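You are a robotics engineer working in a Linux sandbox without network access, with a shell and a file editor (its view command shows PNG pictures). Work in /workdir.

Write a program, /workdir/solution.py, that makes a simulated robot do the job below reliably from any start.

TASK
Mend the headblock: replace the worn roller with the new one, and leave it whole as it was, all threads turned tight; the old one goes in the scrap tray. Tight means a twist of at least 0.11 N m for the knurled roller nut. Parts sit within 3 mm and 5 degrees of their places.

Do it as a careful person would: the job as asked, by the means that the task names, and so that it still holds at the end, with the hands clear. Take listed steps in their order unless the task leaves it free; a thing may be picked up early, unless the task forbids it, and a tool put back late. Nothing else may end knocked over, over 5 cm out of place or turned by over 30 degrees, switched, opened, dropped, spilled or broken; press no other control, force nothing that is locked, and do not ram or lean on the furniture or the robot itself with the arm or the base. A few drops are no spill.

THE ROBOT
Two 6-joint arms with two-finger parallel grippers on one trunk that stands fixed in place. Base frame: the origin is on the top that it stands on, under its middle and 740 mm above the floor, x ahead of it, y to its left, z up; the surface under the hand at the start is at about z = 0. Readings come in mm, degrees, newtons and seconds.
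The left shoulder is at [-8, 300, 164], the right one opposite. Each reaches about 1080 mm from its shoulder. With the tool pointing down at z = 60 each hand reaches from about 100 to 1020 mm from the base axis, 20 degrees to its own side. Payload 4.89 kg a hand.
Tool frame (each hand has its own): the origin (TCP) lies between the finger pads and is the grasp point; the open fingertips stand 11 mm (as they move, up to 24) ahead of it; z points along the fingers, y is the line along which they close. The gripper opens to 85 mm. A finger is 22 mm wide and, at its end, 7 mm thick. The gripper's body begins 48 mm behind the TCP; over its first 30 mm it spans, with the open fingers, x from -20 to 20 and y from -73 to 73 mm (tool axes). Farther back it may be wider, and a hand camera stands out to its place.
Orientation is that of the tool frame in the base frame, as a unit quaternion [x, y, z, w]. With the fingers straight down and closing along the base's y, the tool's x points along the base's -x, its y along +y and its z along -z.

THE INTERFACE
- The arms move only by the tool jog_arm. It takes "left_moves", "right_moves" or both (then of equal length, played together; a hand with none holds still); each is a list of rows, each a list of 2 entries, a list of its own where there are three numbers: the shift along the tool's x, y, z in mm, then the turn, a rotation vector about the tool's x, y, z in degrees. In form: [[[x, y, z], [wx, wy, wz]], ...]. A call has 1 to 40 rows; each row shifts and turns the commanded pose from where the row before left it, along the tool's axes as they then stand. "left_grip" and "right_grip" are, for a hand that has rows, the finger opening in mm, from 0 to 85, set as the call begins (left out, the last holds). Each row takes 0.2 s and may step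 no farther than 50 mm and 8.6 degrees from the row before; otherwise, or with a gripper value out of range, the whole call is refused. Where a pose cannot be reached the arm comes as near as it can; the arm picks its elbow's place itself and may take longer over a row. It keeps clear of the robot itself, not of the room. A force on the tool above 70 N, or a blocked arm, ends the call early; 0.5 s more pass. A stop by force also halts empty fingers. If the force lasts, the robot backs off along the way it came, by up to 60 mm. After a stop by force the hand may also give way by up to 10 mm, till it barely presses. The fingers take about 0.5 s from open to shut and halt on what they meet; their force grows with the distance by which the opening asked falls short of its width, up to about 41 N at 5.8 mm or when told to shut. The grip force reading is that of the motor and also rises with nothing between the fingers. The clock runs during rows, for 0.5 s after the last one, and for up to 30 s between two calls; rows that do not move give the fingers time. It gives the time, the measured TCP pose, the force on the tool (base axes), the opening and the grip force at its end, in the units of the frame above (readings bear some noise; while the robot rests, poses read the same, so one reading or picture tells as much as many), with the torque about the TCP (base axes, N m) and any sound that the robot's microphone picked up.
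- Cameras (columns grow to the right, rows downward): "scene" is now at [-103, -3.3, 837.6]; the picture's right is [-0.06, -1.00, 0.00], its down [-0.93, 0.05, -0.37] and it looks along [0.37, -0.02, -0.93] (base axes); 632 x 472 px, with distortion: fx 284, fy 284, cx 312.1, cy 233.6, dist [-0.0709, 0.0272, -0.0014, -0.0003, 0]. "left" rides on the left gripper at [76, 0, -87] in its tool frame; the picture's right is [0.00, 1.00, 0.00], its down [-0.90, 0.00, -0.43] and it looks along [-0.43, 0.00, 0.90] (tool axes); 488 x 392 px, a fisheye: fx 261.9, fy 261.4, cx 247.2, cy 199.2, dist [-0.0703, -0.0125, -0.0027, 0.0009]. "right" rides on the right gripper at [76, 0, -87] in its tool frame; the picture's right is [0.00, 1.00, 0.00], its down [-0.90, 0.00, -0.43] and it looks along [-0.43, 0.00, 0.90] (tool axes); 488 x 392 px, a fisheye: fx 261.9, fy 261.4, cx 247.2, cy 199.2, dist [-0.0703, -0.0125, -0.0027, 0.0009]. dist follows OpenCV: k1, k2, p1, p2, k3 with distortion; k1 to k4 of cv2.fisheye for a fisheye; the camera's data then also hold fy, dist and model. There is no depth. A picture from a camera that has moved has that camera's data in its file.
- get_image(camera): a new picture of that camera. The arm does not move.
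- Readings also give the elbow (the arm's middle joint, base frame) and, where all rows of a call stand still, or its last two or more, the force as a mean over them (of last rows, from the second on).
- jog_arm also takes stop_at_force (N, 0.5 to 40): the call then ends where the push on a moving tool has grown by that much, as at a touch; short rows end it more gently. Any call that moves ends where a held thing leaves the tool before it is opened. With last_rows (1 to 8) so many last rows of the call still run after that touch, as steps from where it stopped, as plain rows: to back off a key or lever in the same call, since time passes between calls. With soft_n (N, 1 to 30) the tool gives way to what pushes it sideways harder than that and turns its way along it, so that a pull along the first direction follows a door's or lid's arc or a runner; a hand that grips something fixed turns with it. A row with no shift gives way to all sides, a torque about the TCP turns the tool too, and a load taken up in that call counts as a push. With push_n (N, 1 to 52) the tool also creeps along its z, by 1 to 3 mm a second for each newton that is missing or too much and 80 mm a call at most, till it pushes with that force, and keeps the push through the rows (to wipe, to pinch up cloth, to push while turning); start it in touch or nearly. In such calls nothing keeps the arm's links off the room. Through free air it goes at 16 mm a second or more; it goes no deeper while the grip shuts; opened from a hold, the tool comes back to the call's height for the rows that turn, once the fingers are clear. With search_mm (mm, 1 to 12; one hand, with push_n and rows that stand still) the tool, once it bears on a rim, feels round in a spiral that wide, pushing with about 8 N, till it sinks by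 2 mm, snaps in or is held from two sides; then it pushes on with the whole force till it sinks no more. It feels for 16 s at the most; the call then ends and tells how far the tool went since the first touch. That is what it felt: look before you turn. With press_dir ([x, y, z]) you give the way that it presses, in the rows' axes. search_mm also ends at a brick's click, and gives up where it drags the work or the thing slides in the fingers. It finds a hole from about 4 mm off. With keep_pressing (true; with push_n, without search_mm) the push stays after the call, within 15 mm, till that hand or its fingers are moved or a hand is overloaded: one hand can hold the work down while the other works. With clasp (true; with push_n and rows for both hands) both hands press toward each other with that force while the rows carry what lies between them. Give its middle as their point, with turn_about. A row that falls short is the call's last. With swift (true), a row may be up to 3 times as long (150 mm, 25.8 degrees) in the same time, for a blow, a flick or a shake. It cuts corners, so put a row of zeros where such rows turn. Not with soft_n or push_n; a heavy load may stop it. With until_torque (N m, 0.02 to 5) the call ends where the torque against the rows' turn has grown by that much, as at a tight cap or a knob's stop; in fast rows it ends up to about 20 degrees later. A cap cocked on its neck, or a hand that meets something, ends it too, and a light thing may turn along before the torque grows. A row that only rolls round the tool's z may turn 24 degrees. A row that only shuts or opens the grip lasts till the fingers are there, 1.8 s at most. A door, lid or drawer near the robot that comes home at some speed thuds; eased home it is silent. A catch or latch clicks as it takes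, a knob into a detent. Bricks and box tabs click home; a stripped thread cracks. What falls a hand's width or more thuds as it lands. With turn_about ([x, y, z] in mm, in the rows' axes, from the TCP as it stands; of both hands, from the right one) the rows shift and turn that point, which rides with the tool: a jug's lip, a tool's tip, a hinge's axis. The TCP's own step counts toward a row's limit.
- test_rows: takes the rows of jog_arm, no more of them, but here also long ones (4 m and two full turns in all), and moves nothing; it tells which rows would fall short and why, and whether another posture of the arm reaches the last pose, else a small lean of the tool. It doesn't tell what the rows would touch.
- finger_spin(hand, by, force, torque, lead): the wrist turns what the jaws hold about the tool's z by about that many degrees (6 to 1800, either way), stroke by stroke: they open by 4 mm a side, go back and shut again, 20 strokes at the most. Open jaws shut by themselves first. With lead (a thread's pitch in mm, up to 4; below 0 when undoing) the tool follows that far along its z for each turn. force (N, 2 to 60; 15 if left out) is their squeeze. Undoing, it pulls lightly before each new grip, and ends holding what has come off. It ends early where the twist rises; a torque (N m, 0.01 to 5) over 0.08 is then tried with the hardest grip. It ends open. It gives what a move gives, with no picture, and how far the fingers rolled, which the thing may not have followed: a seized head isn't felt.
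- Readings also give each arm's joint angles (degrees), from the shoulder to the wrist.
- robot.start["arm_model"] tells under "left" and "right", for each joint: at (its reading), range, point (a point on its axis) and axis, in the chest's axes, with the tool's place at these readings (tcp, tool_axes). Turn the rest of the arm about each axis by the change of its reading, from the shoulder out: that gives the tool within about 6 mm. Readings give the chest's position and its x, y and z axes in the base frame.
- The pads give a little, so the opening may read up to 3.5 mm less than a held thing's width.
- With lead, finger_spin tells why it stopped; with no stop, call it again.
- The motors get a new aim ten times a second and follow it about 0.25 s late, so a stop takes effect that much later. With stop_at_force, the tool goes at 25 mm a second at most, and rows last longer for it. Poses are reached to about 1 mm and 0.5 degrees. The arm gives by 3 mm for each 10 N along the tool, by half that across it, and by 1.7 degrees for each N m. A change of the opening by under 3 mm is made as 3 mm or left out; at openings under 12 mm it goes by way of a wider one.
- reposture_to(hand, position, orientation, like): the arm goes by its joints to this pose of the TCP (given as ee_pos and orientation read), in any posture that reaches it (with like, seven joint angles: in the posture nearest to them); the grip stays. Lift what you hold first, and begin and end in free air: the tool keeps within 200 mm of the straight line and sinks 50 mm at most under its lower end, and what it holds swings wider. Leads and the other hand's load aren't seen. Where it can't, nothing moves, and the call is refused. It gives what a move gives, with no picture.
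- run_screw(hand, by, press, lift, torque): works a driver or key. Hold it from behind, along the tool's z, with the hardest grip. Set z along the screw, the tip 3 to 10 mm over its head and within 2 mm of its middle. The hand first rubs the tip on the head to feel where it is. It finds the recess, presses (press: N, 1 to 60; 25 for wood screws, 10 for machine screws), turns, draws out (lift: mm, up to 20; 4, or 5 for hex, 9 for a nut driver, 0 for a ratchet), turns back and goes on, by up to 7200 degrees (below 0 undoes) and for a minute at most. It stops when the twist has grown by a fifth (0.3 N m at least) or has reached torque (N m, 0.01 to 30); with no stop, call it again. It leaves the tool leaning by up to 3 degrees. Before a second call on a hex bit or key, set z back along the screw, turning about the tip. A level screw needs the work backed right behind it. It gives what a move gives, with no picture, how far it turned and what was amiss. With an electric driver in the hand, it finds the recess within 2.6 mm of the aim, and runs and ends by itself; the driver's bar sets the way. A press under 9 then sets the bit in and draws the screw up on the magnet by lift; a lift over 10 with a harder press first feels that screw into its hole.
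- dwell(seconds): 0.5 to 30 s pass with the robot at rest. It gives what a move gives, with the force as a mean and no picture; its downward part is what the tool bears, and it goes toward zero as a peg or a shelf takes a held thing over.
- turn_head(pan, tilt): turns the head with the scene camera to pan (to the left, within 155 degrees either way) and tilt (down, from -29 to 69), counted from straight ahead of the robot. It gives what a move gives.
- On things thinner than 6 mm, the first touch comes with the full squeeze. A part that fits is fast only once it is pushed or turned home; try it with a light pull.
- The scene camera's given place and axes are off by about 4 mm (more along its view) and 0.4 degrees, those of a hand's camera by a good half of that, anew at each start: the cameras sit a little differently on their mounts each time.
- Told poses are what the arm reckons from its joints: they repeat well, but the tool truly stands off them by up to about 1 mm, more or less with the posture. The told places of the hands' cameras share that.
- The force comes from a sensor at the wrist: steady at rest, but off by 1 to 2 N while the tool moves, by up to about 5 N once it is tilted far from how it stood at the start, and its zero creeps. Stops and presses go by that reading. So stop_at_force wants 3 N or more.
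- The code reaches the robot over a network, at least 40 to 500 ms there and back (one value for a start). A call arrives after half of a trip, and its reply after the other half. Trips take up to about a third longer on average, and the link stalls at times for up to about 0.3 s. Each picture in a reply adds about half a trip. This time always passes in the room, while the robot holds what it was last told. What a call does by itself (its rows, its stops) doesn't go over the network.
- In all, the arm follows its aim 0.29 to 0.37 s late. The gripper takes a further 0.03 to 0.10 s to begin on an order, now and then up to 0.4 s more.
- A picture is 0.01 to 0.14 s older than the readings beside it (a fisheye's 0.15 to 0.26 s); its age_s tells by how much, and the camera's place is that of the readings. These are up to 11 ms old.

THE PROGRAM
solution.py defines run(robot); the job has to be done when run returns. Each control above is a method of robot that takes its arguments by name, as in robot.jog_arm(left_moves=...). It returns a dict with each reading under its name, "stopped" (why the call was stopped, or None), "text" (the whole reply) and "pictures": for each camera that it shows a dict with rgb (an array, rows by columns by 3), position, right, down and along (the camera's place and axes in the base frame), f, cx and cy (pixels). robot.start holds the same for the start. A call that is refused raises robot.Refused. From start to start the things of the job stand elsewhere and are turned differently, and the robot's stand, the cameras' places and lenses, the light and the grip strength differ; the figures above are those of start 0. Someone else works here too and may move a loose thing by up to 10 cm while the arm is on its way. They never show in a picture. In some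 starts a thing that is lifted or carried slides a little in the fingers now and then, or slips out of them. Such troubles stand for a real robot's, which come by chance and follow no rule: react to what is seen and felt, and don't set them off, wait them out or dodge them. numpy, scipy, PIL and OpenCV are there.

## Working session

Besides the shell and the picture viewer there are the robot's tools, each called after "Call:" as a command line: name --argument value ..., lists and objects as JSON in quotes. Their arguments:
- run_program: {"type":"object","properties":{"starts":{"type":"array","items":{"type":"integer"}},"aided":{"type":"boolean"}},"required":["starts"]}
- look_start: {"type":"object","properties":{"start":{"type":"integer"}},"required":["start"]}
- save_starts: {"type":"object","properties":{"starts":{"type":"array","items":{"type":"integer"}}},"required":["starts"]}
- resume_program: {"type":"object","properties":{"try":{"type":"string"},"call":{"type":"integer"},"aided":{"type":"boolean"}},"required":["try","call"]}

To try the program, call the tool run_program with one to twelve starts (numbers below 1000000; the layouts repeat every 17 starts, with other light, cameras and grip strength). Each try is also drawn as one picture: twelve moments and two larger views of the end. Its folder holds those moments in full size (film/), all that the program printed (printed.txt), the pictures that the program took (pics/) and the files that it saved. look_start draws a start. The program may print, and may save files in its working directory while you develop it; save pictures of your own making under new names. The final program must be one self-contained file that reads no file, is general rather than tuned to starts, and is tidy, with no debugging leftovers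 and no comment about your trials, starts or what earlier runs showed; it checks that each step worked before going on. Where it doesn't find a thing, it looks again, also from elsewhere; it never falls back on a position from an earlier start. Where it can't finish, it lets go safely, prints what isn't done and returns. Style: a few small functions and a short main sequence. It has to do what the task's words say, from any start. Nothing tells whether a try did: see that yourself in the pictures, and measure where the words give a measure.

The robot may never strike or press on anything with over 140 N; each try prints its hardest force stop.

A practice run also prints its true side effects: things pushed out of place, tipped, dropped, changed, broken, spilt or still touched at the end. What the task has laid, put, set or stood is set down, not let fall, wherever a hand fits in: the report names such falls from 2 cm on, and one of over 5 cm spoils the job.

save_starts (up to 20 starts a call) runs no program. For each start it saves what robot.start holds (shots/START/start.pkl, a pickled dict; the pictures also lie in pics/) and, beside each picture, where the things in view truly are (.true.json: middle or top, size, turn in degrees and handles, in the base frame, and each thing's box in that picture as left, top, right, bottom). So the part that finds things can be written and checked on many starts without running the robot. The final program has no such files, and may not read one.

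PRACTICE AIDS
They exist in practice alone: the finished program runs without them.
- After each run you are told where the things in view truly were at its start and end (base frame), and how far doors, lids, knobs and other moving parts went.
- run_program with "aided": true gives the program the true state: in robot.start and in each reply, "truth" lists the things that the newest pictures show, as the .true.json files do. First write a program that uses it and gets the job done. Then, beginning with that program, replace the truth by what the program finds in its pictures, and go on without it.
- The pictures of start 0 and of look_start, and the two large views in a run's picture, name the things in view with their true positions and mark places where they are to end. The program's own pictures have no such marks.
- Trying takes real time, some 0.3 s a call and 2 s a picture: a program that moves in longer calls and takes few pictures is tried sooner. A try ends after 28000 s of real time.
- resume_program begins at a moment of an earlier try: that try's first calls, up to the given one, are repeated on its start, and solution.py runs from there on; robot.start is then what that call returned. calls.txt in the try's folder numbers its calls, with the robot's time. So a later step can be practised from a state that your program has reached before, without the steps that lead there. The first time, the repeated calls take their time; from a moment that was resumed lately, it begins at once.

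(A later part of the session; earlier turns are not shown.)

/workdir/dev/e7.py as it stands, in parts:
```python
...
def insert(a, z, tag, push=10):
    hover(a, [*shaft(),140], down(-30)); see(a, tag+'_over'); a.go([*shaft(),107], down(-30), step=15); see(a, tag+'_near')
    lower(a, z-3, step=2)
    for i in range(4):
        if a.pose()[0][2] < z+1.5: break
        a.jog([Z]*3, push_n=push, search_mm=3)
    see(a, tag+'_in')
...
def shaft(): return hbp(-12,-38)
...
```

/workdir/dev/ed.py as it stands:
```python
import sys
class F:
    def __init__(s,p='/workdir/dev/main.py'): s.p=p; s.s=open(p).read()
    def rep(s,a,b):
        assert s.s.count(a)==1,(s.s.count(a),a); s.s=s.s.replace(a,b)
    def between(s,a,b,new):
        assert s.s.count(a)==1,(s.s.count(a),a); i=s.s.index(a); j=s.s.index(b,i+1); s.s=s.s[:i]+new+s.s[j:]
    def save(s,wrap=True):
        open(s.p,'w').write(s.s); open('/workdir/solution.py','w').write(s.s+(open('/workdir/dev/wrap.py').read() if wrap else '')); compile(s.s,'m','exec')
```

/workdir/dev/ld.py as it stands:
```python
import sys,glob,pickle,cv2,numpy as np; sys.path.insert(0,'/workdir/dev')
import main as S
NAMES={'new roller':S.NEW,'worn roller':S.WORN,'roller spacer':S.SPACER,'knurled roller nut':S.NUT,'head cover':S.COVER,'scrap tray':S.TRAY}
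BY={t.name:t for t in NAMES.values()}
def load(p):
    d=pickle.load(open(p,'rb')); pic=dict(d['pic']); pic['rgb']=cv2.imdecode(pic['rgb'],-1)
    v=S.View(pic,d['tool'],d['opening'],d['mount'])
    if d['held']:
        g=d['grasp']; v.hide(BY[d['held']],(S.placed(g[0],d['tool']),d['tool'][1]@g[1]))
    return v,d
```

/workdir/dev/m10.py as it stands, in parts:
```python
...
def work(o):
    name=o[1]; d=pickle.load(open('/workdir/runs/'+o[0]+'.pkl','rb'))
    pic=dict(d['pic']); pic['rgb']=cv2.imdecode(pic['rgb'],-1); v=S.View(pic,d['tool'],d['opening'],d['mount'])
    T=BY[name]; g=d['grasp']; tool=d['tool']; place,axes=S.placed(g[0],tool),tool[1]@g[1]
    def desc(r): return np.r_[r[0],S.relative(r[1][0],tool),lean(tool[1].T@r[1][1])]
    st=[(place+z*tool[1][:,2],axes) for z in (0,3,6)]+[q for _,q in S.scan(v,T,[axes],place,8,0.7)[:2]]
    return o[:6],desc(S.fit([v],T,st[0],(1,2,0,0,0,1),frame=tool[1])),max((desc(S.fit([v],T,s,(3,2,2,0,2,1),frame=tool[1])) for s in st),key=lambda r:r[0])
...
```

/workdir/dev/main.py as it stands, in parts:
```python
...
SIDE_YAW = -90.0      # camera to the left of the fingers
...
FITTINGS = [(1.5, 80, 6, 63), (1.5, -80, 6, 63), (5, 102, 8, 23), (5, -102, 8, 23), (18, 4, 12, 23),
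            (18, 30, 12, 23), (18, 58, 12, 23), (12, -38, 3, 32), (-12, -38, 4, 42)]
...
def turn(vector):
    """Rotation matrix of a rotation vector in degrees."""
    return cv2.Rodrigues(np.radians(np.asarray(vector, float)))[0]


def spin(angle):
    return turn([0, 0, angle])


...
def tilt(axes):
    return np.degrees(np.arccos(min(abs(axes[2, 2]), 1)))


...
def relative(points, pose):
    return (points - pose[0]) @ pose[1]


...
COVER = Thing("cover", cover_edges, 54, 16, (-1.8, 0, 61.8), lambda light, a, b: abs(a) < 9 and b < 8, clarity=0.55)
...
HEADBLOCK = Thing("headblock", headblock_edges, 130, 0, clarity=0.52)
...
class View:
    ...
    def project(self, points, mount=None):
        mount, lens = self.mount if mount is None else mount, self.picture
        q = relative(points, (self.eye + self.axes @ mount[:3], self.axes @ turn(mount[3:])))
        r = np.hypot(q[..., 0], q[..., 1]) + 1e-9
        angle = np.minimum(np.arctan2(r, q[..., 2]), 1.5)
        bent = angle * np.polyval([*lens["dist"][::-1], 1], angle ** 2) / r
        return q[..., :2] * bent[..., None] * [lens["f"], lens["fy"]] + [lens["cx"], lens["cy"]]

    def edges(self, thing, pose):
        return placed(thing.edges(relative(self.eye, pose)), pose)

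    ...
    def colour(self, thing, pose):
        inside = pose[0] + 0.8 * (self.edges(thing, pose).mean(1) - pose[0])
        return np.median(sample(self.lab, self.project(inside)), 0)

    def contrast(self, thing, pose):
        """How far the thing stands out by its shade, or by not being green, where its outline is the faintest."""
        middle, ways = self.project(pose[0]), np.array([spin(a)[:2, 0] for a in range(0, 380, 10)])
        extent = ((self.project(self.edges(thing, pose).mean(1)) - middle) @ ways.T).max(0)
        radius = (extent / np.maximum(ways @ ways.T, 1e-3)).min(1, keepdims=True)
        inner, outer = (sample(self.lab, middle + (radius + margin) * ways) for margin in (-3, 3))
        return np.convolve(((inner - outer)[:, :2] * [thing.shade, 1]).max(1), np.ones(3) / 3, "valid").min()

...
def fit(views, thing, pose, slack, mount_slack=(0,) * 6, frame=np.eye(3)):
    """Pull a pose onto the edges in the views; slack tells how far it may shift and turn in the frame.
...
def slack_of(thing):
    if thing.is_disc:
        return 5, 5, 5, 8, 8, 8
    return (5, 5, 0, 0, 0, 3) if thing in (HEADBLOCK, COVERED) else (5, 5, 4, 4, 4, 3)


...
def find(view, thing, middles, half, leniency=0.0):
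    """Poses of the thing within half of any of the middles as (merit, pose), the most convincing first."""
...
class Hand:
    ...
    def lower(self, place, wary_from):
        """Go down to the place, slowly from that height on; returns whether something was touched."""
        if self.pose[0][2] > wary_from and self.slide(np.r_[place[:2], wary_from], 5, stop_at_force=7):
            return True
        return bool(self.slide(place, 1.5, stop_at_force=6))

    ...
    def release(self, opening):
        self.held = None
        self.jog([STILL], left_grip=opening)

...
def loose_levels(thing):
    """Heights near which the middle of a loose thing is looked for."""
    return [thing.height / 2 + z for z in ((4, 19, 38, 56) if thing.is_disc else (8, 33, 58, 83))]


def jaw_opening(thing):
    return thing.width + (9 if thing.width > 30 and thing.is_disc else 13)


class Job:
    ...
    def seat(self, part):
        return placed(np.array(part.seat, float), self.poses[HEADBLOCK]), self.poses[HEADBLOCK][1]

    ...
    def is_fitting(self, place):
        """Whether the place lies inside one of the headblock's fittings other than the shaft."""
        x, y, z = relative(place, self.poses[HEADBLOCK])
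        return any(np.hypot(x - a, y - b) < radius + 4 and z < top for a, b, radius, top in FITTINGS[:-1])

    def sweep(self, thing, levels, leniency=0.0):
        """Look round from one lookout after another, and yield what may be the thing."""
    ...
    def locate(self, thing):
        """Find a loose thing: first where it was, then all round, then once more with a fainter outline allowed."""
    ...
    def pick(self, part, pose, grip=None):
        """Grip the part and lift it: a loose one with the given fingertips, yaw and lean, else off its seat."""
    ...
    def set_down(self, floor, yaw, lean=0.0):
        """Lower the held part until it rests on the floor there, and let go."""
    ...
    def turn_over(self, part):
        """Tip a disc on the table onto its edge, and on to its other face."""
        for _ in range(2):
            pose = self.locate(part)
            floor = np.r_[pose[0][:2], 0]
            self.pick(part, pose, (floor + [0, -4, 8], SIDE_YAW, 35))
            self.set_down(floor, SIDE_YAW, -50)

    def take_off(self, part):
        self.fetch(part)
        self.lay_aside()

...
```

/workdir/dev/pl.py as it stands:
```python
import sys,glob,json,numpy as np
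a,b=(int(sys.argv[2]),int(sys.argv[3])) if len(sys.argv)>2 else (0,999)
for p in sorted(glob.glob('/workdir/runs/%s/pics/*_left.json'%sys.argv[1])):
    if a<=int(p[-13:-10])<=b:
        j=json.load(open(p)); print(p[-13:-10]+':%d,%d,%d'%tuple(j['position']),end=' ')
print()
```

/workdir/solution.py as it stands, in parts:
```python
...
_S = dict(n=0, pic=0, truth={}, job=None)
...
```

```bash
cd /workdir && awk '/== step screw_on/{s=1} s' runs/025_start38/log.txt | grep -vE "fit (find|settle)" | cut -c1-95 | head -48 | grep -vE "^  #[0-9]+ jog t[0-9]+ [-0-9.,]+ F [-0-9,]+ w[0-9.]+ $"; awk '/== step screw_on/{s=1} s' runs/025_start38/log.txt | grep -B1 -E "SETB" | grep -E "^  #" | cut -c1-70;  awk '/== step screw_on/{s=1} s' runs/025_start38/log.txt | grep -E "^#" | head -8 | tr '\n' ';'
```

```text
== step screw_on nut at call 130
#132 p31 426,240,139 yaw -90
#134 p32 497,279,140 yaw -90
  #136 jog t515 497.4,288.3,139.3 F 1,-1,1 w38.7 left_g=39
  #137 jog t520 497.3,289.0,39.5 F 1,-0,1 w38.7 stop_a=7
  #138 jog t522 497.1,288.3,28.1 F 1,-0,1 w38.7 stop_a=6
  #139 jog t524 497.1,288.4,28.2 F 1,0,2 w25.6 left_g=0
  #142 jog t535 497.2,258.5,38.4 F -1,0,-2 w25.6 stop_a=7
  #143 jog t538 497.5,258.3,26.0 F -1,1,-2 w25.6 stop_a=6 stopped in row 12 (left hand): the fo
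  #144 jog t539 497.5,258.3,25.9 F -2,1,-2 w39.6 left_g=39
#147 p33 428,239,140 yaw -90
#149 p34 508,275,140 yaw -90
#151 p35 498,279,275 yaw 0
#153 p36 468,313,140 yaw -90
#155 p37 412,354,140 yaw -90
#157 p38 399,330,274 yaw -0
#159 p39 616,317,140 yaw -90
#161 p40 276,130,275 yaw 0
#163 p41 149,-93,139 yaw -90
#165 p42 221,-38,140 yaw -90
#167 p43 132,-210,140 yaw -90
#169 p44 214,-160,140 yaw -90
  #171 jog t606 212.9,-151.4,140.1 F 1,-1,1 w39.6 left_g=39
  #172 jog t609 213.2,-150.6,88.0 F 1,-1,2 w39.6 stop_a=7 stopped in row 13 (left hand): the fo
!! SETBACK the fingers met something on the way to the nut
  #174 jog t611 213.2,-150.7,88.9 F 1,-1,1 w39.6 left_g=39.6
== step screw_on nut at call 175
  #173 jog t610 213.1,-150.6,88.7 F 1,-1,1 w39.6 
  #184 jog t631 208.7,-161.1,61.5 F -1,0,7 w33.1 left_g=0
  #194 jog t650 212.7,-162.4,77.7 F 0,0,0 w38.4 
  #204 jog t667 203.3,-164.6,82.1 F -0,0,0 w38.4 
  #214 jog t686 212.5,-161.3,80.1 F -0,0,0 w38.4 
  #224 jog t704 202.0,-164.4,81.9 F -0,-0,0 w38.4 
  #240 jog t739 202.0,-164.9,78.0 F -0,-0,0 w38.4 
  #250 jog t758 213.6,-161.5,86.9 F -1,-0,0 w38.4 
#132 p31 426,240,139 yaw -90;#134 p32 497,279,140 yaw -90;#147 p33 428,239,140 yaw -90;#149 p34 508,275,140 yaw -90;#151 p35 498,279,275 yaw 0;#153 p36 468,313,140 yaw -90;#155 p37 412,354,140 yaw -90;#157 p38 399,330,274 yaw -0;
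```

```bash
cd /workdir && grep -A400 "^#147 p33" runs/025_start38/log.txt | awk '/^#151/{exit} /fit|^#/' | cut -c1-110; grep -A400 "^#169 p44" runs/025_start38/log.txt | awk '/#171/{exit} /settle/' | cut -c1-100 | sort -k4,4r | head -4; python3 - <<'E'
import sys,pickle; sys.path.insert(0,'/workdir/dev')
from ld import *
np.set_printoptions(precision=1,suppress=True)
ims=[]; T=S.NUT
import glob
for p in ['025_start38/p033','025_start38/p034']+[q[14:-4] for r in ('48','67') for q in sorted(glob.glob('/workdir/runs/025_start%s/p*.pkl'%r)) if pickle.load(open(q,'rb'))['truth'].get('knurled roller nut',{}).get('tilt')==90][:4]:
    v,d=load('/workdir/runs/'+p+'.pkl'); t=d['truth']['knurled roller nut']; c=np.array(t['centre'])
    q,pose,_=S.fit([v],T,(c,S.spin(90)@S.turn([0,90,0])),S.slack_of(T))
    f=S.find(v,T,[c*[1,1,0]+[0,0,z] for z in S.loose_levels(T)],45,0.2)
    print(p,c,t['tilt'],round(q,2),pose[0]-c,v.colour(T,pose),round(float(v.contrast(T,pose)),1),'| find',[(round(float(s),2),(x[0]-c).round(),round(S.tilt(x[1]))) for s,x in f[:2]])
    u=v.project(c).astype(int); im=cv2.resize(v.picture['rgb'][u[1]-25:u[1]+25,u[0]-22:u[0]+22,::-1],None,fx=5,fy=5,interpolation=cv2.INTER_NEAREST)
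    for w in v.project(v.edges(T,pose).mean(1)): cv2.circle(im,tuple(((w-u+[22.5,25.5])*5).astype(int)),1,(0,0,255),-1)
    ims.append(im)
cv2.imwrite('v/a.png',np.hstack(ims))
E
```

```text
#147 p33 428,239,140 yaw -90
    fit find nut q0.48 507.9,274.3,5.6 tilt 89.5 hd 95.4 err 5.9,-1.7,-7.4 T90 
    fit find nut q0.41 471.1,232.4,65.0 tilt 66.5 hd -91.5 err -30.9,-43.6,52.0 T90 
    fit find nut q0.36 474.2,233.3,66.9 tilt 67.5 hd -90.6 err -27.8,-42.7,53.9 T90 
#149 p34 508,275,140 yaw -90
    fit find nut q0.38 504.5,274.6,8.9 tilt 89.7 hd 139.7 err 2.5,-1.4,-4.1 T90 
    fit settle nut q0.58 203.3,-158.4,55.2 tilt 12.3 hd -3.6 err -298.7,-434.4,42.2 T90 
    fit settle nut q0.48 202.3,-163.0,44.7 tilt 5.9 hd -9.9 err -299.7,-439.0,31.7 T90 
    fit settle nut q0.46 210.9,-159.7,39.9 tilt 9.6 hd -0.0 err -291.1,-435.7,26.9 T90 
    fit settle nut q0.46 213.0,-160.7,34.6 tilt 4.1 hd 1.1 err -289.0,-436.7,21.6 T90 
025_start38/p033 [502. 276.  13.] 90 0.37 [ 1.7 -0.6 -3.6] [48.3 -0.7  6. ] 1.2 | find [(0.47, array([ 5., -1., -6.]), 89), (0.4, array([-31., -44.,  52.]), 66)]
025_start38/p034 [502. 276.  13.] 90 0.39 [ 2.6 -0.5 -1.6] [34.3 -3.1  5.7] 1.4 | find [(0.5, array([ -5., -37.,  50.]), 53), (0.37, array([3., 2., 6.]), 90)]
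025_start48/p033 [412. 106.  13.] 90 0.53 [-0.2 -0.3 -4.9] [51.   3.  13.2] 5.1 | find [(0.59, array([-1., -1., -6.]), 89)]
025_start48/p034 [412. 106.  13.] 90 0.47 [2.4 0.7 0.3] [36.3 -0.9 11.8] -0.7 | find [(0.48, array([2., 3., 7.]), 89), (0.33, array([-45.,  46.,  51.]), 73)]
025_start48/p041 [419. 105.  13.] 90 0.46 [ 1.5  0.7 -3.5] [51.1  1.8 12.6] 2.3 | find [(0.46, array([-0., -0., -7.]), 90), (0.27, array([ 29., -41.,  50.]), 88)]
025_start48/p042 [419. 105.  13.] 90 0.43 [ 2.9  0.3 -2.1] [37.6 -0.7 11.9] -0.6 | find [(0.43, array([ 3.,  0., -3.]), 89), (0.32, array([-51.,  28.,  52.]), 72)]
```

View /workdir/v/a.png

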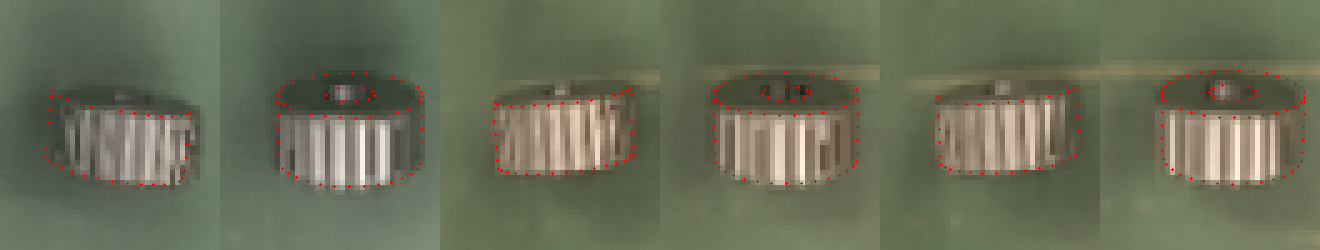

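```bash
cd /workdir && cat > dev/flip.py <<'E'

_so = Job.screw_on
def screw_on(self, part):
    """practice: start with the nut upturned"""
    if not _S.get('flipped'):
        _S['flipped'] = True; self.turn_over(part)
    _so(self, part)
Job.screw_on = screw_on
E
for r in 48 67; do awk '/== step screw_on/{s=1} s' runs/025_start$r/log.txt | grep -E "left_g=0" | cut -c1-60 | head -5; done; python3 - <<'E'
import sys; sys.path.insert(0,'/workdir/dev')
from ed import F
f=F()
f.between('    def turn_over(self, part):','    def take_off(self, part):','''    def turn_over(self, part):
        """Tip a disc on the table onto its edge, and on to its other face."""
        flat = self.locate(part)
        floor = np.r_[flat[0][:2], 0]
        for pose in (flat, (floor + [0, 0, part.width / 2], turn([90, 0, 0]))):
            self.pick(part, pose, (floor + [0, -4, 8], SIDE_YAW, 35), opening=part.width + 24)
            self.set_down(floor, SIDE_YAW, -50)

''')
f.rep('def pick(self, part, pose, grip=None):','def pick(self, part, pose, grip=None, opening=None):')
f.rep('''        hand.release(jaw_opening(part))
        if hand.lower(place, place[2] + 12):''','''        hand.release(opening or jaw_opening(part))
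        if hand.lower(place, place[2] + 12):''')
f.between('    def is_fitting(self, place):','    def sweep(','''    def is_fitting(self, place):
        """Whether the place lies inside a mounted disc, or one of the headblock's fittings other than the shaft."""
        x, y, z = relative(place, self.poses[HEADBLOCK])
        discs = [(*part.seat[:2], part.width / 2, part.seat[2] + part.height / 2) for part in self.mounted - {COVER}]
        return any(np.hypot(x - a, y - b) < radius + 4 and z < top for a, b, radius, top in FITTINGS[:-1] + discs)

''')
f.save()
E
cat dev/flip.py >> solution.py; awk 'length>120 {print NR": "length}' dev/main.py
```

```text
  #140 jog t512 411.0,116.2,27.5 F 0,1,0 w25.5 left_g=0
  #155 jog t546 413.9,116.8,27.4 F 1,1,0 w26.1 left_g=0
  #170 jog t580 415.7,108.4,26.7 F 0,0,1 w26.1 left_g=0
  #194 jog t637 412.7,116.6,27.8 F 0,1,0 w26.1 left_g=0
  #209 jog t670 421.3,116.1,27.7 F 0,1,0 w25.5 left_g=0
  #169 jog t610 356.9,308.9,27.5 F -0,0,-1 w25.6 left_g=0
  #184 jog t648 358.1,310.0,27.7 F 0,0,-1 w25.6 left_g=0
  #199 jog t685 359.7,299.7,27.0 F -0,1,-0 w25.6 left_g=0
  #223 jog t746 356.4,308.6,27.5 F -0,1,-1 w25.6 left_g=0
  #238 jog t784 355.5,308.0,27.7 F -0,1,-1 w25.6 left_g=0
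```

Call:
run_program --starts '[38,43,59]' --aided true

```text
start 38: the program ran to its end; ended at 968 s after 254 calls; force stops 0; side effects: none; picture: runs/026_start38/film.png
truly, at the start (base frame, mm): new roller middle [145.0, 130.0, 23.0], turned 23.0 degrees; roller spacer middle [203.0, -158.0, 59.0], turned -90.0 degrees; knurled roller nut middle [203.0, -158.0, 70.0], turned -90.0 degrees; head cover middle [213.0, -120.0, 95.0], turned -90.0 degrees; worn roller middle [203.0, -158.0, 46.0], turned -90.0 degrees; scrap tray top [265.0, 209.0, 19.0], turned -148.0 degrees; headblock leaflet middle [474.0, -297.0, 133.0], turned -77.0 degrees; crew t-shirt middle [509.0, 90.0, 11.0], its own corners (two of the hem, then the upper outer ends) [[389.0, 66.0, 11.0], [389.0, 133.0, 8.0], [480.0, 162.0, 9.0], [477.0, 17.0, 11.0]], the middle of its top edge [385.0, 89.0, 7.0], 26% lying open
truly, at the end (base frame, mm): new roller middle [201.0, -157.0, 46.0], turned 52.0 degrees; roller spacer middle [201.0, -157.0, 59.0], turned -118.0 degrees; knurled roller nut middle [201.0, -157.0, 70.0], turned -83.0 degrees; head cover middle [212.0, -119.0, 95.0], turned -90.0 degrees; worn roller middle [267.0, 211.0, 27.0], turned -150.0 degrees; scrap tray top [265.0, 209.0, 19.0], turned -148.0 degrees; scrap tray middle [265.0, 209.0, 28.0], turned -148.0 degrees; headblock board middle [215.0, 50.0, 8.0], turned -90.0 degrees; crew t-shirt middle [509.0, 90.0, 11.0], its own corners (two of the hem, then the upper outer ends) [[389.0, 66.0, 11.0], [389.0, 133.0, 8.0], [480.0, 162.0, 9.0], [477.0, 17.0, 11.0]], the middle of its top edge [385.0, 89.0, 7.0], 26% lying open; headblock middle [214.0, -119.0, 56.0], turned -90.0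 degrees
Setback: the nut sinks too far
The headblock is mended.

start 43: the program ran to its end; ended at 996 s after 254 calls; force stops 0; side effects: none; picture: runs/026_start43/film.png
truly, at the start (base frame, mm): new roller middle [310.0, 144.0, 23.0], turned 153.0 degrees; head cover middle [263.0, -220.0, 95.0], turned -90.0 degrees; worn roller middle [253.0, -258.0, 46.0], turned -90.0 degrees; scrap tray top [240.0, -4.0, 19.0], turned 52.0 degrees; headblock leaflet middle [596.0, -349.0, 133.0], turned -84.0 degrees; crew t-shirt middle [559.0, -10.0, 11.0], its own corners (two of the hem, then the upper outer ends) [[439.0, -34.0, 11.0], [439.0, 33.0, 8.0], [530.0, 62.0, 9.0], [527.0, -83.0, 11.0]], the middle of its top edge [435.0, -11.0, 7.0], 26% lying open; headblock board middle [265.0, -50.0, 8.0], turned -90.0 degrees; headblock middle [265.0, -220.0, 56.0], turned -90.0 degrees; scrap tray middle [240.0, -4.0, 28.0], turned 52.0 degrees
truly, at the end (base frame, mm): new roller middle [253.0, -257.0, 46.0], turned -177.0 degrees; head cover middle [262.0, -220.0, 95.0], turned -90.0 degrees; worn roller middle [241.0, -5.0, 27.0], turned -150.0 degrees; scrap tray top [240.0, -4.0, 19.0], turned 52.0 degrees; scrap tray middle [240.0, -4.0, 28.0], turned 52.0 degrees; headblock board middle [265.0, -50.0, 8.0], turned -90.0 degrees; crew t-shirt middle [559.0, -10.0, 11.0], its own corners (two of the hem, then the upper outer ends) [[439.0, -34.0, 11.0], [439.0, 33.0, 8.0], [530.0, 62.0, 9.0], [527.0, -83.0, 11.0]], the middle of its top edge [435.0, -11.0, 7.0], 26% lying open; headblock middle [264.0, -220.0, 56.0], turned -90.0 degrees
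Setback: the nut sinks too far
The headblock is mended.

start 59: the program ran to its end; ended at 1079 s after 308 calls; force stops 0; side effects: none; picture: runs/026_start59/film.png
truly, at the start (base frame, mm): new roller middle [119.0, -61.0, 17.0], turned -89.0 degrees; head cover middle [213.0, -220.0, 95.0], turned -90.0 degrees; worn roller middle [203.0, -258.0, 46.0], turned -90.0 degrees; scrap tray top [215.0, 195.0, 19.0], turned -90.0 degrees; headblock middle [215.0, -220.0, 56.0], turned -90.0 degrees; crew t-shirt middle [509.0, -10.0, 11.0], its own corners (two of the hem, then the upper outer ends) [[389.0, -34.0, 11.0], [389.0, 33.0, 8.0], [480.0, 62.0, 9.0], [477.0, -83.0, 11.0]], the middle of its top edge [385.0, -11.0, 7.0], 26% lying open; headblock leaflet middle [477.0, -365.0, 133.0], turned -86.0 degrees; headblock board middle [215.0, -50.0, 8.0], turned -90.0 degrees; scrap tray middle [215.0, 195.0, 28.0], turned -90.0 degrees
truly, at the end (base frame, mm): new roller middle [202.0, -257.0, 46.0], turned -49.0 degrees; head cover middle [213.0, -219.0, 95.0], turned -91.0 degrees; worn roller middle [216.0, 197.0, 27.0], turned -150.0 degrees; scrap tray top [215.0, 195.0, 19.0], turned -90.0 degrees; scrap tray middle [215.0, 195.0, 28.0], turned -90.0 degrees; headblock board middle [215.0, -50.0, 8.0], turned -90.0 degrees; crew t-shirt middle [509.0, -10.0, 11.0], its own corners (two of the hem, then the upper outer ends) [[389.0, -34.0, 11.0], [389.0, 33.0, 8.0], [480.0, 62.0, 9.0], [477.0, -83.0, 11.0]], the middle of its top edge [385.0, -11.0, 7.0], 26% lying open; headblock middle [215.0, -219.0, 56.0], turned -91.0 degrees
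Setback: the nut sinks too far
Setback: the fingers did not close on the nut
Setback: the nut sinks too far
The headblock is mended.
```

```bash
cd /workdir && cp dev/main.py solution.py && cp dev/main.py dev/main_v3.py && md5sum solution.py && grep -nE "truth|open\(|pickle|practice|start [0-9]" solution.py; python3 -c "import ast;ast.parse(open('/workdir/solution.py').read())"
```

```text
3bf53a25ee6eb55d56c753186cfe2c13  solution.py
```

Call:
run_program --starts '[123,124,125,126,127,128,129,130,131]' --aided false

```text
start 123: the program ran to its end; ended at 753 s after 177 calls; force stops 0; side effects: none; picture: runs/027_start123/film.png
truly, at the start (base frame, mm): new roller middle [145.0, 130.0, 23.0], turned 23.0 degrees; head cover middle [213.0, -120.0, 95.0], turned -90.0 degrees; worn roller middle [203.0, -158.0, 46.0], turned -90.0 degrees; scrap tray top [265.0, 209.0, 19.0], turned -148.0 degrees; headblock leaflet middle [474.0, -297.0, 133.0], turned -77.0 degrees; crew t-shirt middle [509.0, 90.0, 11.0], its own corners (two of the hem, then the upper outer ends) [[389.0, 66.0, 11.0], [389.0, 133.0, 8.0], [480.0, 162.0, 9.0], [477.0, 17.0, 11.0]], the middle of its top edge [385.0, 89.0, 7.0], 26% lying open; scrap tray middle [265.0, 209.0, 28.0], turned -148.0 degrees; headblock board middle [215.0, 50.0, 8.0], turned -90.0 degrees
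truly, at the end (base frame, mm): new roller middle [202.0, -157.0, 46.0], turned 53.0 degrees; head cover middle [212.0, -119.0, 95.0], turned -90.0 degrees; worn roller middle [265.0, 209.0, 27.0], turned -150.0 degrees; scrap tray top [265.0, 209.0, 19.0], turned -148.0 degrees; scrap tray middle [265.0, 209.0, 28.0], turned -148.0 degrees; headblock board middle [215.0, 50.0, 8.0], turned -90.0 degrees; crew t-shirt middle [509.0, 90.0, 11.0], its own corners (two of the hem, then the upper outer ends) [[389.0, 66.0, 11.0], [389.0, 133.0, 8.0], [480.0, 162.0, 9.0], [477.0, 17.0, 11.0]], the middle of its top edge [385.0, 89.0, 7.0], 26% lying open; headblock middle [214.0, -119.0, 56.0], turned -90.0 degrees
The headblock is mended.

start 124: the program ran to its end; ended at 795 s after 178 calls; force stops 0; side effects: none; picture: runs/027_start124/film.png
truly, at the start (base frame, mm): new roller middle [188.0, 69.0, 23.0], turned -54.0 degrees; head cover middle [213.0, -170.0, 95.0], turned -90.0 degrees; worn roller middle [203.0, -208.0, 46.0], turned -90.0 degrees; scrap tray top [275.0, 177.0, 19.0], turned 159.0 degrees; headblock leaflet middle [525.0, -279.0, 133.0], turned -89.0 degrees; crew t-shirt middle [509.0, 40.0, 11.0], its own corners (two of the hem, then the upper outer ends) [[389.0, 16.0, 11.0], [389.0, 83.0, 8.0], [480.0, 112.0, 9.0], [477.0, -33.0, 11.0]], the middle of its top edge [385.0, 39.0, 7.0], 26% lying open; headblock board middle [215.0, 0.0, 8.0], turned -90.0 degrees; headblock middle [215.0, -170.0, 56.0], turned -90.0 degrees; scrap tray middle [275.0, 177.0, 28.0], turned 159.0 degrees
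truly, at the end (base frame, mm): new roller middle [202.0, -207.0, 46.0], turned -24.0 degrees; head cover middle [212.0, -169.0, 95.0], turned -91.0 degrees; worn roller middle [276.0, 179.0, 27.0], turned -146.0 degrees; scrap tray top [275.0, 177.0, 19.0], turned 159.0 degrees; scrap tray middle [275.0, 177.0, 28.0], turned 159.0 degrees; headblock board middle [215.0, 0.0, 8.0], turned -90.0 degrees; crew t-shirt middle [509.0, 40.0, 11.0], its own corners (two of the hem, then the upper outer ends) [[389.0, 16.0, 11.0], [389.0, 83.0, 8.0], [480.0, 112.0, 9.0], [477.0, -33.0, 11.0]], the middle of its top edge [385.0, 39.0, 7.0], 26% lying open; headblock middle [214.0, -169.0, 56.0], turned -91.0 degrees
The headblock is mended.

start 125: the program ran to its end; ended at 910 s after 227 calls; force stops 0; side effects: none; picture: runs/027_start125/film.png
truly, at the start (base frame, mm): new roller middle [205.0, 105.0, 23.0], turned -163.0 degrees; head cover middle [213.0, -170.0, 95.0], turned -90.0 degrees; worn roller middle [203.0, -208.0, 46.0], turned -90.0 degrees; scrap tray top [210.0, 200.0, 19.0], turned 31.0 degrees; headblock leaflet middle [461.0, -372.0, 133.0], turned -91.0 degrees; crew t-shirt middle [509.0, 40.0, 11.0], its own corners (two of the hem, then the upper outer ends) [[389.0, 16.0, 11.0], [389.0, 83.0, 8.0], [480.0, 112.0, 9.0], [477.0, -33.0, 11.0]], the middle of its top edge [385.0, 39.0, 7.0], 26% lying open; headblock middle [215.0, -170.0, 56.0], turned -90.0 degrees; headblock board middle [215.0, 0.0, 8.0], turned -90.0 degrees; scrap tray middle [210.0, 200.0, 28.0], turned 31.0 degrees
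truly, at the end (base frame, mm): new roller middle [200.0, -206.0, 46.0], turned -133.0 degrees; head cover middle [210.0, -168.0, 95.0], turned -90.0 degrees; worn roller middle [210.0, 200.0, 27.0], turned -150.0 degrees; scrap tray top [210.0, 200.0, 19.0], turned 31.0 degrees; scrap tray middle [210.0, 200.0, 28.0], turned 31.0 degrees; headblock board middle [215.0, 0.0, 8.0], turned -90.0 degrees; crew t-shirt middle [509.0, 40.0, 11.0], its own corners (two of the hem, then the upper outer ends) [[389.0, 16.0, 12.0], [389.0, 83.0, 8.0], [480.0, 112.0, 9.0], [477.0, -33.0, 11.0]], the middle of its top edge [385.0, 38.0, 7.0], 27% lying open; headblock middle [212.0, -168.0, 56.0], turned -90.0 degrees
Setback: the cover does not go on
Setback: the cover slipped from the fingers
The headblock is mended.

start 126: the program ran to its end; ended at 780 s after 177 calls; force stops 0; side effects: none; picture: runs/027_start126/film.png
truly, at the start (base frame, mm): new roller middle [248.0, 17.0, 23.0], turned 100.0 degrees; roller spacer middle [203.0, -208.0, 59.0], turned -90.0 degrees; knurled roller nut middle [203.0, -208.0, 70.0], turned -90.0 degrees; head cover middle [213.0, -170.0, 95.0], turned -90.0 degrees; worn roller middle [203.0, -208.0, 46.0], turned -90.0 degrees; scrap tray top [190.0, 236.0, 19.0], turned 70.0 degrees; headblock leaflet middle [455.0, -305.0, 133.0], turned -90.0 degrees; crew t-shirt middle [509.0, 40.0, 11.0], its own corners (two of the hem, then the upper outer ends) [[389.0, 16.0, 11.0], [389.0, 83.0, 8.0], [480.0, 112.0, 9.0], [477.0, -33.0, 11.0]], the middle of its top edge [385.0, 39.0, 7.0], 26% lying open; headblock board middle [215.0, 0.0, 8.0], turned -90.0 degrees; headblock middle [215.0, -170.0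, 56.0], turned -90.0 degrees
truly, at the end (base frame, mm): new roller middle [202.0, -207.0, 46.0], turned 130.0 degrees; roller spacer middle [202.0, -207.0, 59.0], turned -122.0 degrees; knurled roller nut middle [202.0, -207.0, 70.0], turned -118.0 degrees; head cover middle [212.0, -169.0, 95.0], turned -90.0 degrees; worn roller middle [190.0, 237.0, 27.0], turned -113.0 degrees; scrap tray top [190.0, 236.0, 19.0], turned 70.0 degrees; scrap tray middle [190.0, 236.0, 28.0], turned 70.0 degrees; headblock board middle [215.0, 0.0, 8.0], turned -90.0 degrees; crew t-shirt middle [509.0, 40.0, 11.0], its own corners (two of the hem, then the upper outer ends) [[389.0, 16.0, 11.0], [389.0, 83.0, 8.0], [480.0, 112.0, 9.0], [477.0, -33.0, 11.0]], the middle of its top edge [385.0, 39.0, 7.0], 26% lying open; headblock middle [214.0, -169.0, 56.0], turned -90.0 degrees
The headblock is mended.

start 127: the program ran to its end; ended at 802 s after 213 calls; force stops 0; side effects: none; picture: runs/027_start127/film.png
truly, at the start (base frame, mm): new roller middle [119.0, -61.0, 17.0], turned -89.0 degrees; roller spacer middle [203.0, -258.0, 59.0], turned -90.0 degrees; knurled roller nut middle [203.0, -258.0, 70.0], turned -90.0 degrees; head cover middle [213.0, -220.0, 95.0], turned -90.0 degrees; worn roller middle [203.0, -258.0, 46.0], turned -90.0 degrees; scrap tray top [215.0, 195.0, 19.0], turned -90.0 degrees; headblock middle [215.0, -220.0, 56.0], turned -90.0 degrees; headblock leaflet middle [477.0, -366.0, 133.0], turned -86.0 degrees; crew t-shirt middle [509.0, -10.0, 11.0], its own corners (two of the hem, then the upper outer ends) [[389.0, -34.0, 11.0], [389.0, 33.0, 8.0], [480.0, 62.0, 9.0], [477.0, -83.0, 11.0]],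 the middle of its top edge [385.0, -12.0, 7.0], 26% lying open; headblock board middle [215.0, -50.0, 8.0], turned -90.0 degrees; scrap tray middle [215.0, 195.0, 28.0], turned -90.0 degrees
truly, at the end (base frame, mm): new roller middle [202.0, -256.0, 46.0], turned -46.0 degrees; roller spacer middle [202.0, -256.0, 59.0], turned -117.0 degrees; knurled roller nut middle [203.0, -256.0, 70.0], turned -106.0 degrees; head cover middle [213.0, -219.0, 95.0], turned -90.0 degrees; worn roller middle [216.0, 197.0, 27.0], turned -149.0 degrees; scrap tray top [215.0, 195.0, 19.0], turned -90.0 degrees; scrap tray middle [215.0, 195.0, 28.0], turned -90.0 degrees; headblock board middle [215.0, -50.0, 8.0], turned -90.0 degrees; crew t-shirt middle [509.0, -10.0, 11.0], its own corners (two of the hem, then the upper outer ends) [[389.0, -34.0, 11.0], [389.0, 33.0, 8.0], [480.0, 62.0, 9.0], [477.0, -83.0, 11.0]], the middle of its top edge [385.0, -12.0, 7.0], 26% lying open; headblock middle [215.0, -219.0, 56.0], turned -90.0 degrees
Setback: the cover slipped from the fingers
The headblock is mended.

start 128: the program ran to its end; ended at 782 s after 177 calls; force stops 0; side effects: none; picture: runs/027_start128/film.png
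truly, at the start (base frame, mm): new roller middle [310.0, 144.0, 23.0], turned 153.0 degrees; roller spacer middle [253.0, -258.0, 59.0], turned -90.0 degrees; knurled roller nut middle [253.0, -258.0, 70.0], turned -90.0 degrees; head cover middle [263.0, -220.0, 95.0], turned -90.0 degrees; worn roller middle [253.0, -258.0, 46.0], turned -90.0 degrees; scrap tray top [240.0, -4.0, 19.0], turned 52.0 degrees; crew t-shirt middle [559.0, -10.0, 11.0], its own corners (two of the hem, then the upper outer ends) [[439.0, -34.0, 11.0], [439.0, 33.0, 8.0], [530.0, 62.0, 9.0], [527.0, -83.0, 11.0]], the middle of its top edge [435.0, -11.0, 7.0], 26% lying open; headblock board middle [265.0, -50.0, 8.0], turned -90.0 degrees; scrap tray middle [240.0, -4.0, 28.0], turned 52.0 degrees; headblock middle [265.0, -220.0, 56.0], turned -90.0 degrees; headblock leaflet middle [596.0, -349.0, 133.0], turned -84.0 degrees
truly, at the end (base frame, mm): new roller middle [252.0, -257.0, 46.0], turned -177.0 degrees; roller spacer middle [252.0, -257.0, 59.0], turned -121.0 degrees; knurled roller nut middle [252.0, -257.0, 70.0], turned -113.0 degrees; head cover middle [262.0, -219.0, 95.0], turned -90.0 degrees; worn roller middle [240.0, -5.0, 27.0], turned -150.0 degrees; scrap tray top [240.0, -4.0, 19.0], turned 52.0 degrees; scrap tray middle [240.0, -4.0, 28.0], turned 52.0 degrees; headblock board middle [265.0, -50.0, 8.0], turned -90.0 degrees; crew t-shirt middle [559.0, -10.0, 11.0], its own corners (two of the hem, then the upper outer ends) [[439.0, -34.0, 11.0], [439.0, 33.0, 8.0], [530.0, 62.0, 9.0], [527.0, -83.0, 11.0]], the middle of its top edge [435.0, -11.0, 7.0], 26% lying open; headblock middle [264.0, -219.0, 56.0], turned -90.0 degrees
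The headblock is mended.

start 129: the program ran to its end; ended at 746 s after 176 calls; force stops 0; side effects: none; picture: runs/027_start129/film.png
truly, at the start (base frame, mm): new roller middle [268.0, 41.0, 23.0], turned 60.0 degrees; roller spacer middle [203.0, -208.0, 59.0], turned -90.0 degrees; knurled roller nut middle [203.0, -208.0, 70.0], turned -90.0 degrees; head cover middle [213.0, -170.0, 95.0], turned -90.0 degrees; worn roller middle [203.0, -208.0, 46.0], turned -90.0 degrees; scrap tray top [208.0, 146.0, 19.0], turned -90.0 degrees; headblock leaflet middle [515.0, -313.0, 133.0], turned -77.0 degrees; crew t-shirt middle [509.0, 40.0, 11.0], its own corners (two of the hem, then the upper outer ends) [[389.0, 16.0, 11.0], [389.0, 83.0, 8.0], [480.0, 112.0, 9.0], [477.0, -33.0, 11.0]], the middle of its top edge [385.0, 39.0, 7.0], 26% lying open; headblock board middle [215.0, 0.0, 8.0], turned -90.0 degrees; headblock middle [215.0, -170.0, 56.0], turned -90.0 degrees; scrap tray middle [208.0, 146.0, 28.0], turned -90.0 degrees
truly, at the end (base frame, mm): new roller middle [202.0, -207.0, 46.0], turned 91.0 degrees; roller spacer middle [202.0, -207.0, 59.0], turned -120.0 degrees; knurled roller nut middle [202.0, -207.0, 70.0], turned -116.0 degrees; head cover middle [212.0, -169.0, 95.0], turned -90.0 degrees; worn roller middle [209.0, 149.0, 27.0], turned -150.0 degrees; scrap tray top [208.0, 146.0, 19.0], turned -90.0 degrees; scrap tray middle [208.0, 146.0, 28.0], turned -90.0 degrees; headblock board middle [215.0, 0.0, 8.0], turned -90.0 degrees; crew t-shirt middle [509.0, 40.0, 11.0], its own corners (two of the hem, then the upper outer ends) [[389.0, 16.0, 11.0], [389.0, 83.0, 8.0], [480.0, 112.0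, 9.0], [477.0, -33.0, 11.0]], the middle of its top edge [385.0, 39.0, 7.0], 26% lying open; headblock middle [214.0, -169.0, 56.0], turned -90.0 degrees
The headblock is mended.

start 130: the program ran to its end; ended at 743 s after 176 calls; force stops 0; side effects: none; picture: runs/027_start130/film.png
truly, at the start (base frame, mm): new roller middle [284.0, 109.0, 23.0], turned 135.0 degrees; head cover middle [213.0, -170.0, 95.0], turned -90.0 degrees; worn roller middle [203.0, -208.0, 46.0], turned -90.0 degrees; scrap tray top [167.0, 86.0, 19.0], turned -150.0 degrees; headblock leaflet middle [430.0, -355.0, 133.0], turned -86.0 degrees; crew t-shirt middle [509.0, 40.0, 11.0], its own corners (two of the hem, then the upper outer ends) [[389.0, 16.0, 11.0], [389.0, 83.0, 8.0], [480.0, 112.0, 9.0], [477.0, -33.0, 11.0]], the middle of its top edge [385.0, 39.0, 7.0], 26% lying open; headblock middle [215.0, -170.0, 56.0], turned -90.0 degrees; headblock board middle [215.0, 0.0, 8.0], turned -90.0 degrees; scrap tray middle [167.0, 86.0, 28.0], turned -150.0 degrees
truly, at the end (base frame, mm): new roller middle [202.0, -206.0, 46.0], turned 162.0 degrees; head cover middle [212.0, -169.0, 95.0], turned -90.0 degrees; worn roller middle [167.0, 87.0, 27.0], turned -149.0 degrees; scrap tray top [167.0, 86.0, 19.0], turned -150.0 degrees; scrap tray middle [167.0, 86.0, 28.0], turned -150.0 degrees; headblock board middle [215.0, 0.0, 8.0], turned -90.0 degrees; crew t-shirt middle [509.0, 40.0, 11.0], its own corners (two of the hem, then the upper outer ends) [[389.0, 16.0, 11.0], [389.0, 83.0, 8.0], [480.0, 112.0, 9.0], [477.0, -33.0, 11.0]], the middle of its top edge [385.0, 39.0, 7.0], 26% lying open; headblock middle [214.0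, -169.0, 56.0], turned -90.0 degrees
The headblock is mended.

start 131: the program ran to its end; ended at 729 s after 177 calls; force stops 0; side effects: none; picture: runs/027_start131/film.png
truly, at the start (base frame, mm): new roller middle [190.0, 35.0, 23.0], turned -138.0 degrees; head cover middle [213.0, -170.0, 95.0], turned -90.0 degrees; worn roller middle [203.0, -208.0, 46.0], turned -90.0 degrees; scrap tray top [270.0, 182.0, 19.0], turned -176.0 degrees; headblock leaflet middle [481.0, -295.0, 133.0], turned -104.0 degrees; crew t-shirt middle [509.0, 40.0, 11.0], its own corners (two of the hem, then the upper outer ends) [[389.0, 16.0, 11.0], [389.0, 83.0, 8.0], [480.0, 112.0, 9.0], [477.0, -33.0, 11.0]], the middle of its top edge [385.0, 39.0, 7.0], 26% lying open; headblock board middle [215.0, 0.0, 8.0], turned -90.0 degrees; headblock middle [215.0, -170.0, 56.0], turned -90.0 degrees; scrap tray middle [270.0, 182.0, 28.0], turned -176.0 degrees
truly, at the end (base frame, mm): new roller middle [202.0, -208.0, 46.0], turned -109.0 degrees; head cover middle [212.0, -169.0, 95.0], turned -90.0 degrees; worn roller middle [271.0, 183.0, 27.0], turned -149.0 degrees; scrap tray top [270.0, 182.0, 19.0], turned -176.0 degrees; scrap tray middle [270.0, 182.0, 28.0], turned -176.0 degrees; headblock board middle [215.0, 0.0, 8.0], turned -90.0 degrees; crew t-shirt middle [509.0, 40.0, 11.0], its own corners (two of the hem, then the upper outer ends) [[389.0, 16.0, 11.0], [389.0, 83.0, 8.0], [480.0, 112.0, 9.0], [477.0, -33.0, 11.0]], the middle of its top edge [385.0, 39.0, 7.0], 26% lying open; headblock middle [214.0, -169.0, 56.0], turned -90.0 degrees
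The headblock is mended.
```

```bash
cd /workdir && python3 dev/pl.py 027_start125 178 270; awk 'NR>160 && NR<190 {printf "%s:%s ", $1, $2}' runs/027_start125/calls.txt
```

```text
182:138,-169,226 184:138,-168,226 187:474,303,225 189:404,342,226 197:154,-93,252 209:404,341,226 217:140,-170,225 219:475,302,225 221:405,342,227 232:136,-167,226 234:388,213,225 237:242,176,360 239:466,268,226 241:398,307,227 249:151,-92,251 258:210,-92,251 
161:734.9 162:740.1 163:742.8 164:744.7 165:747.2 166:751.8 167:752.0 168:754.0 169:755.5 170:757.3 171:766.8 172:771.3 173:776.1 174:782.7 175:788.8 176:790.5 177:794.8 178:794.9 179:796.7 180:801.6 181:804.6 182:806.3 183:808.0 184:812.6 185:812.8 186:817.6 187:817.8 188:820.9 189:821.1 
```

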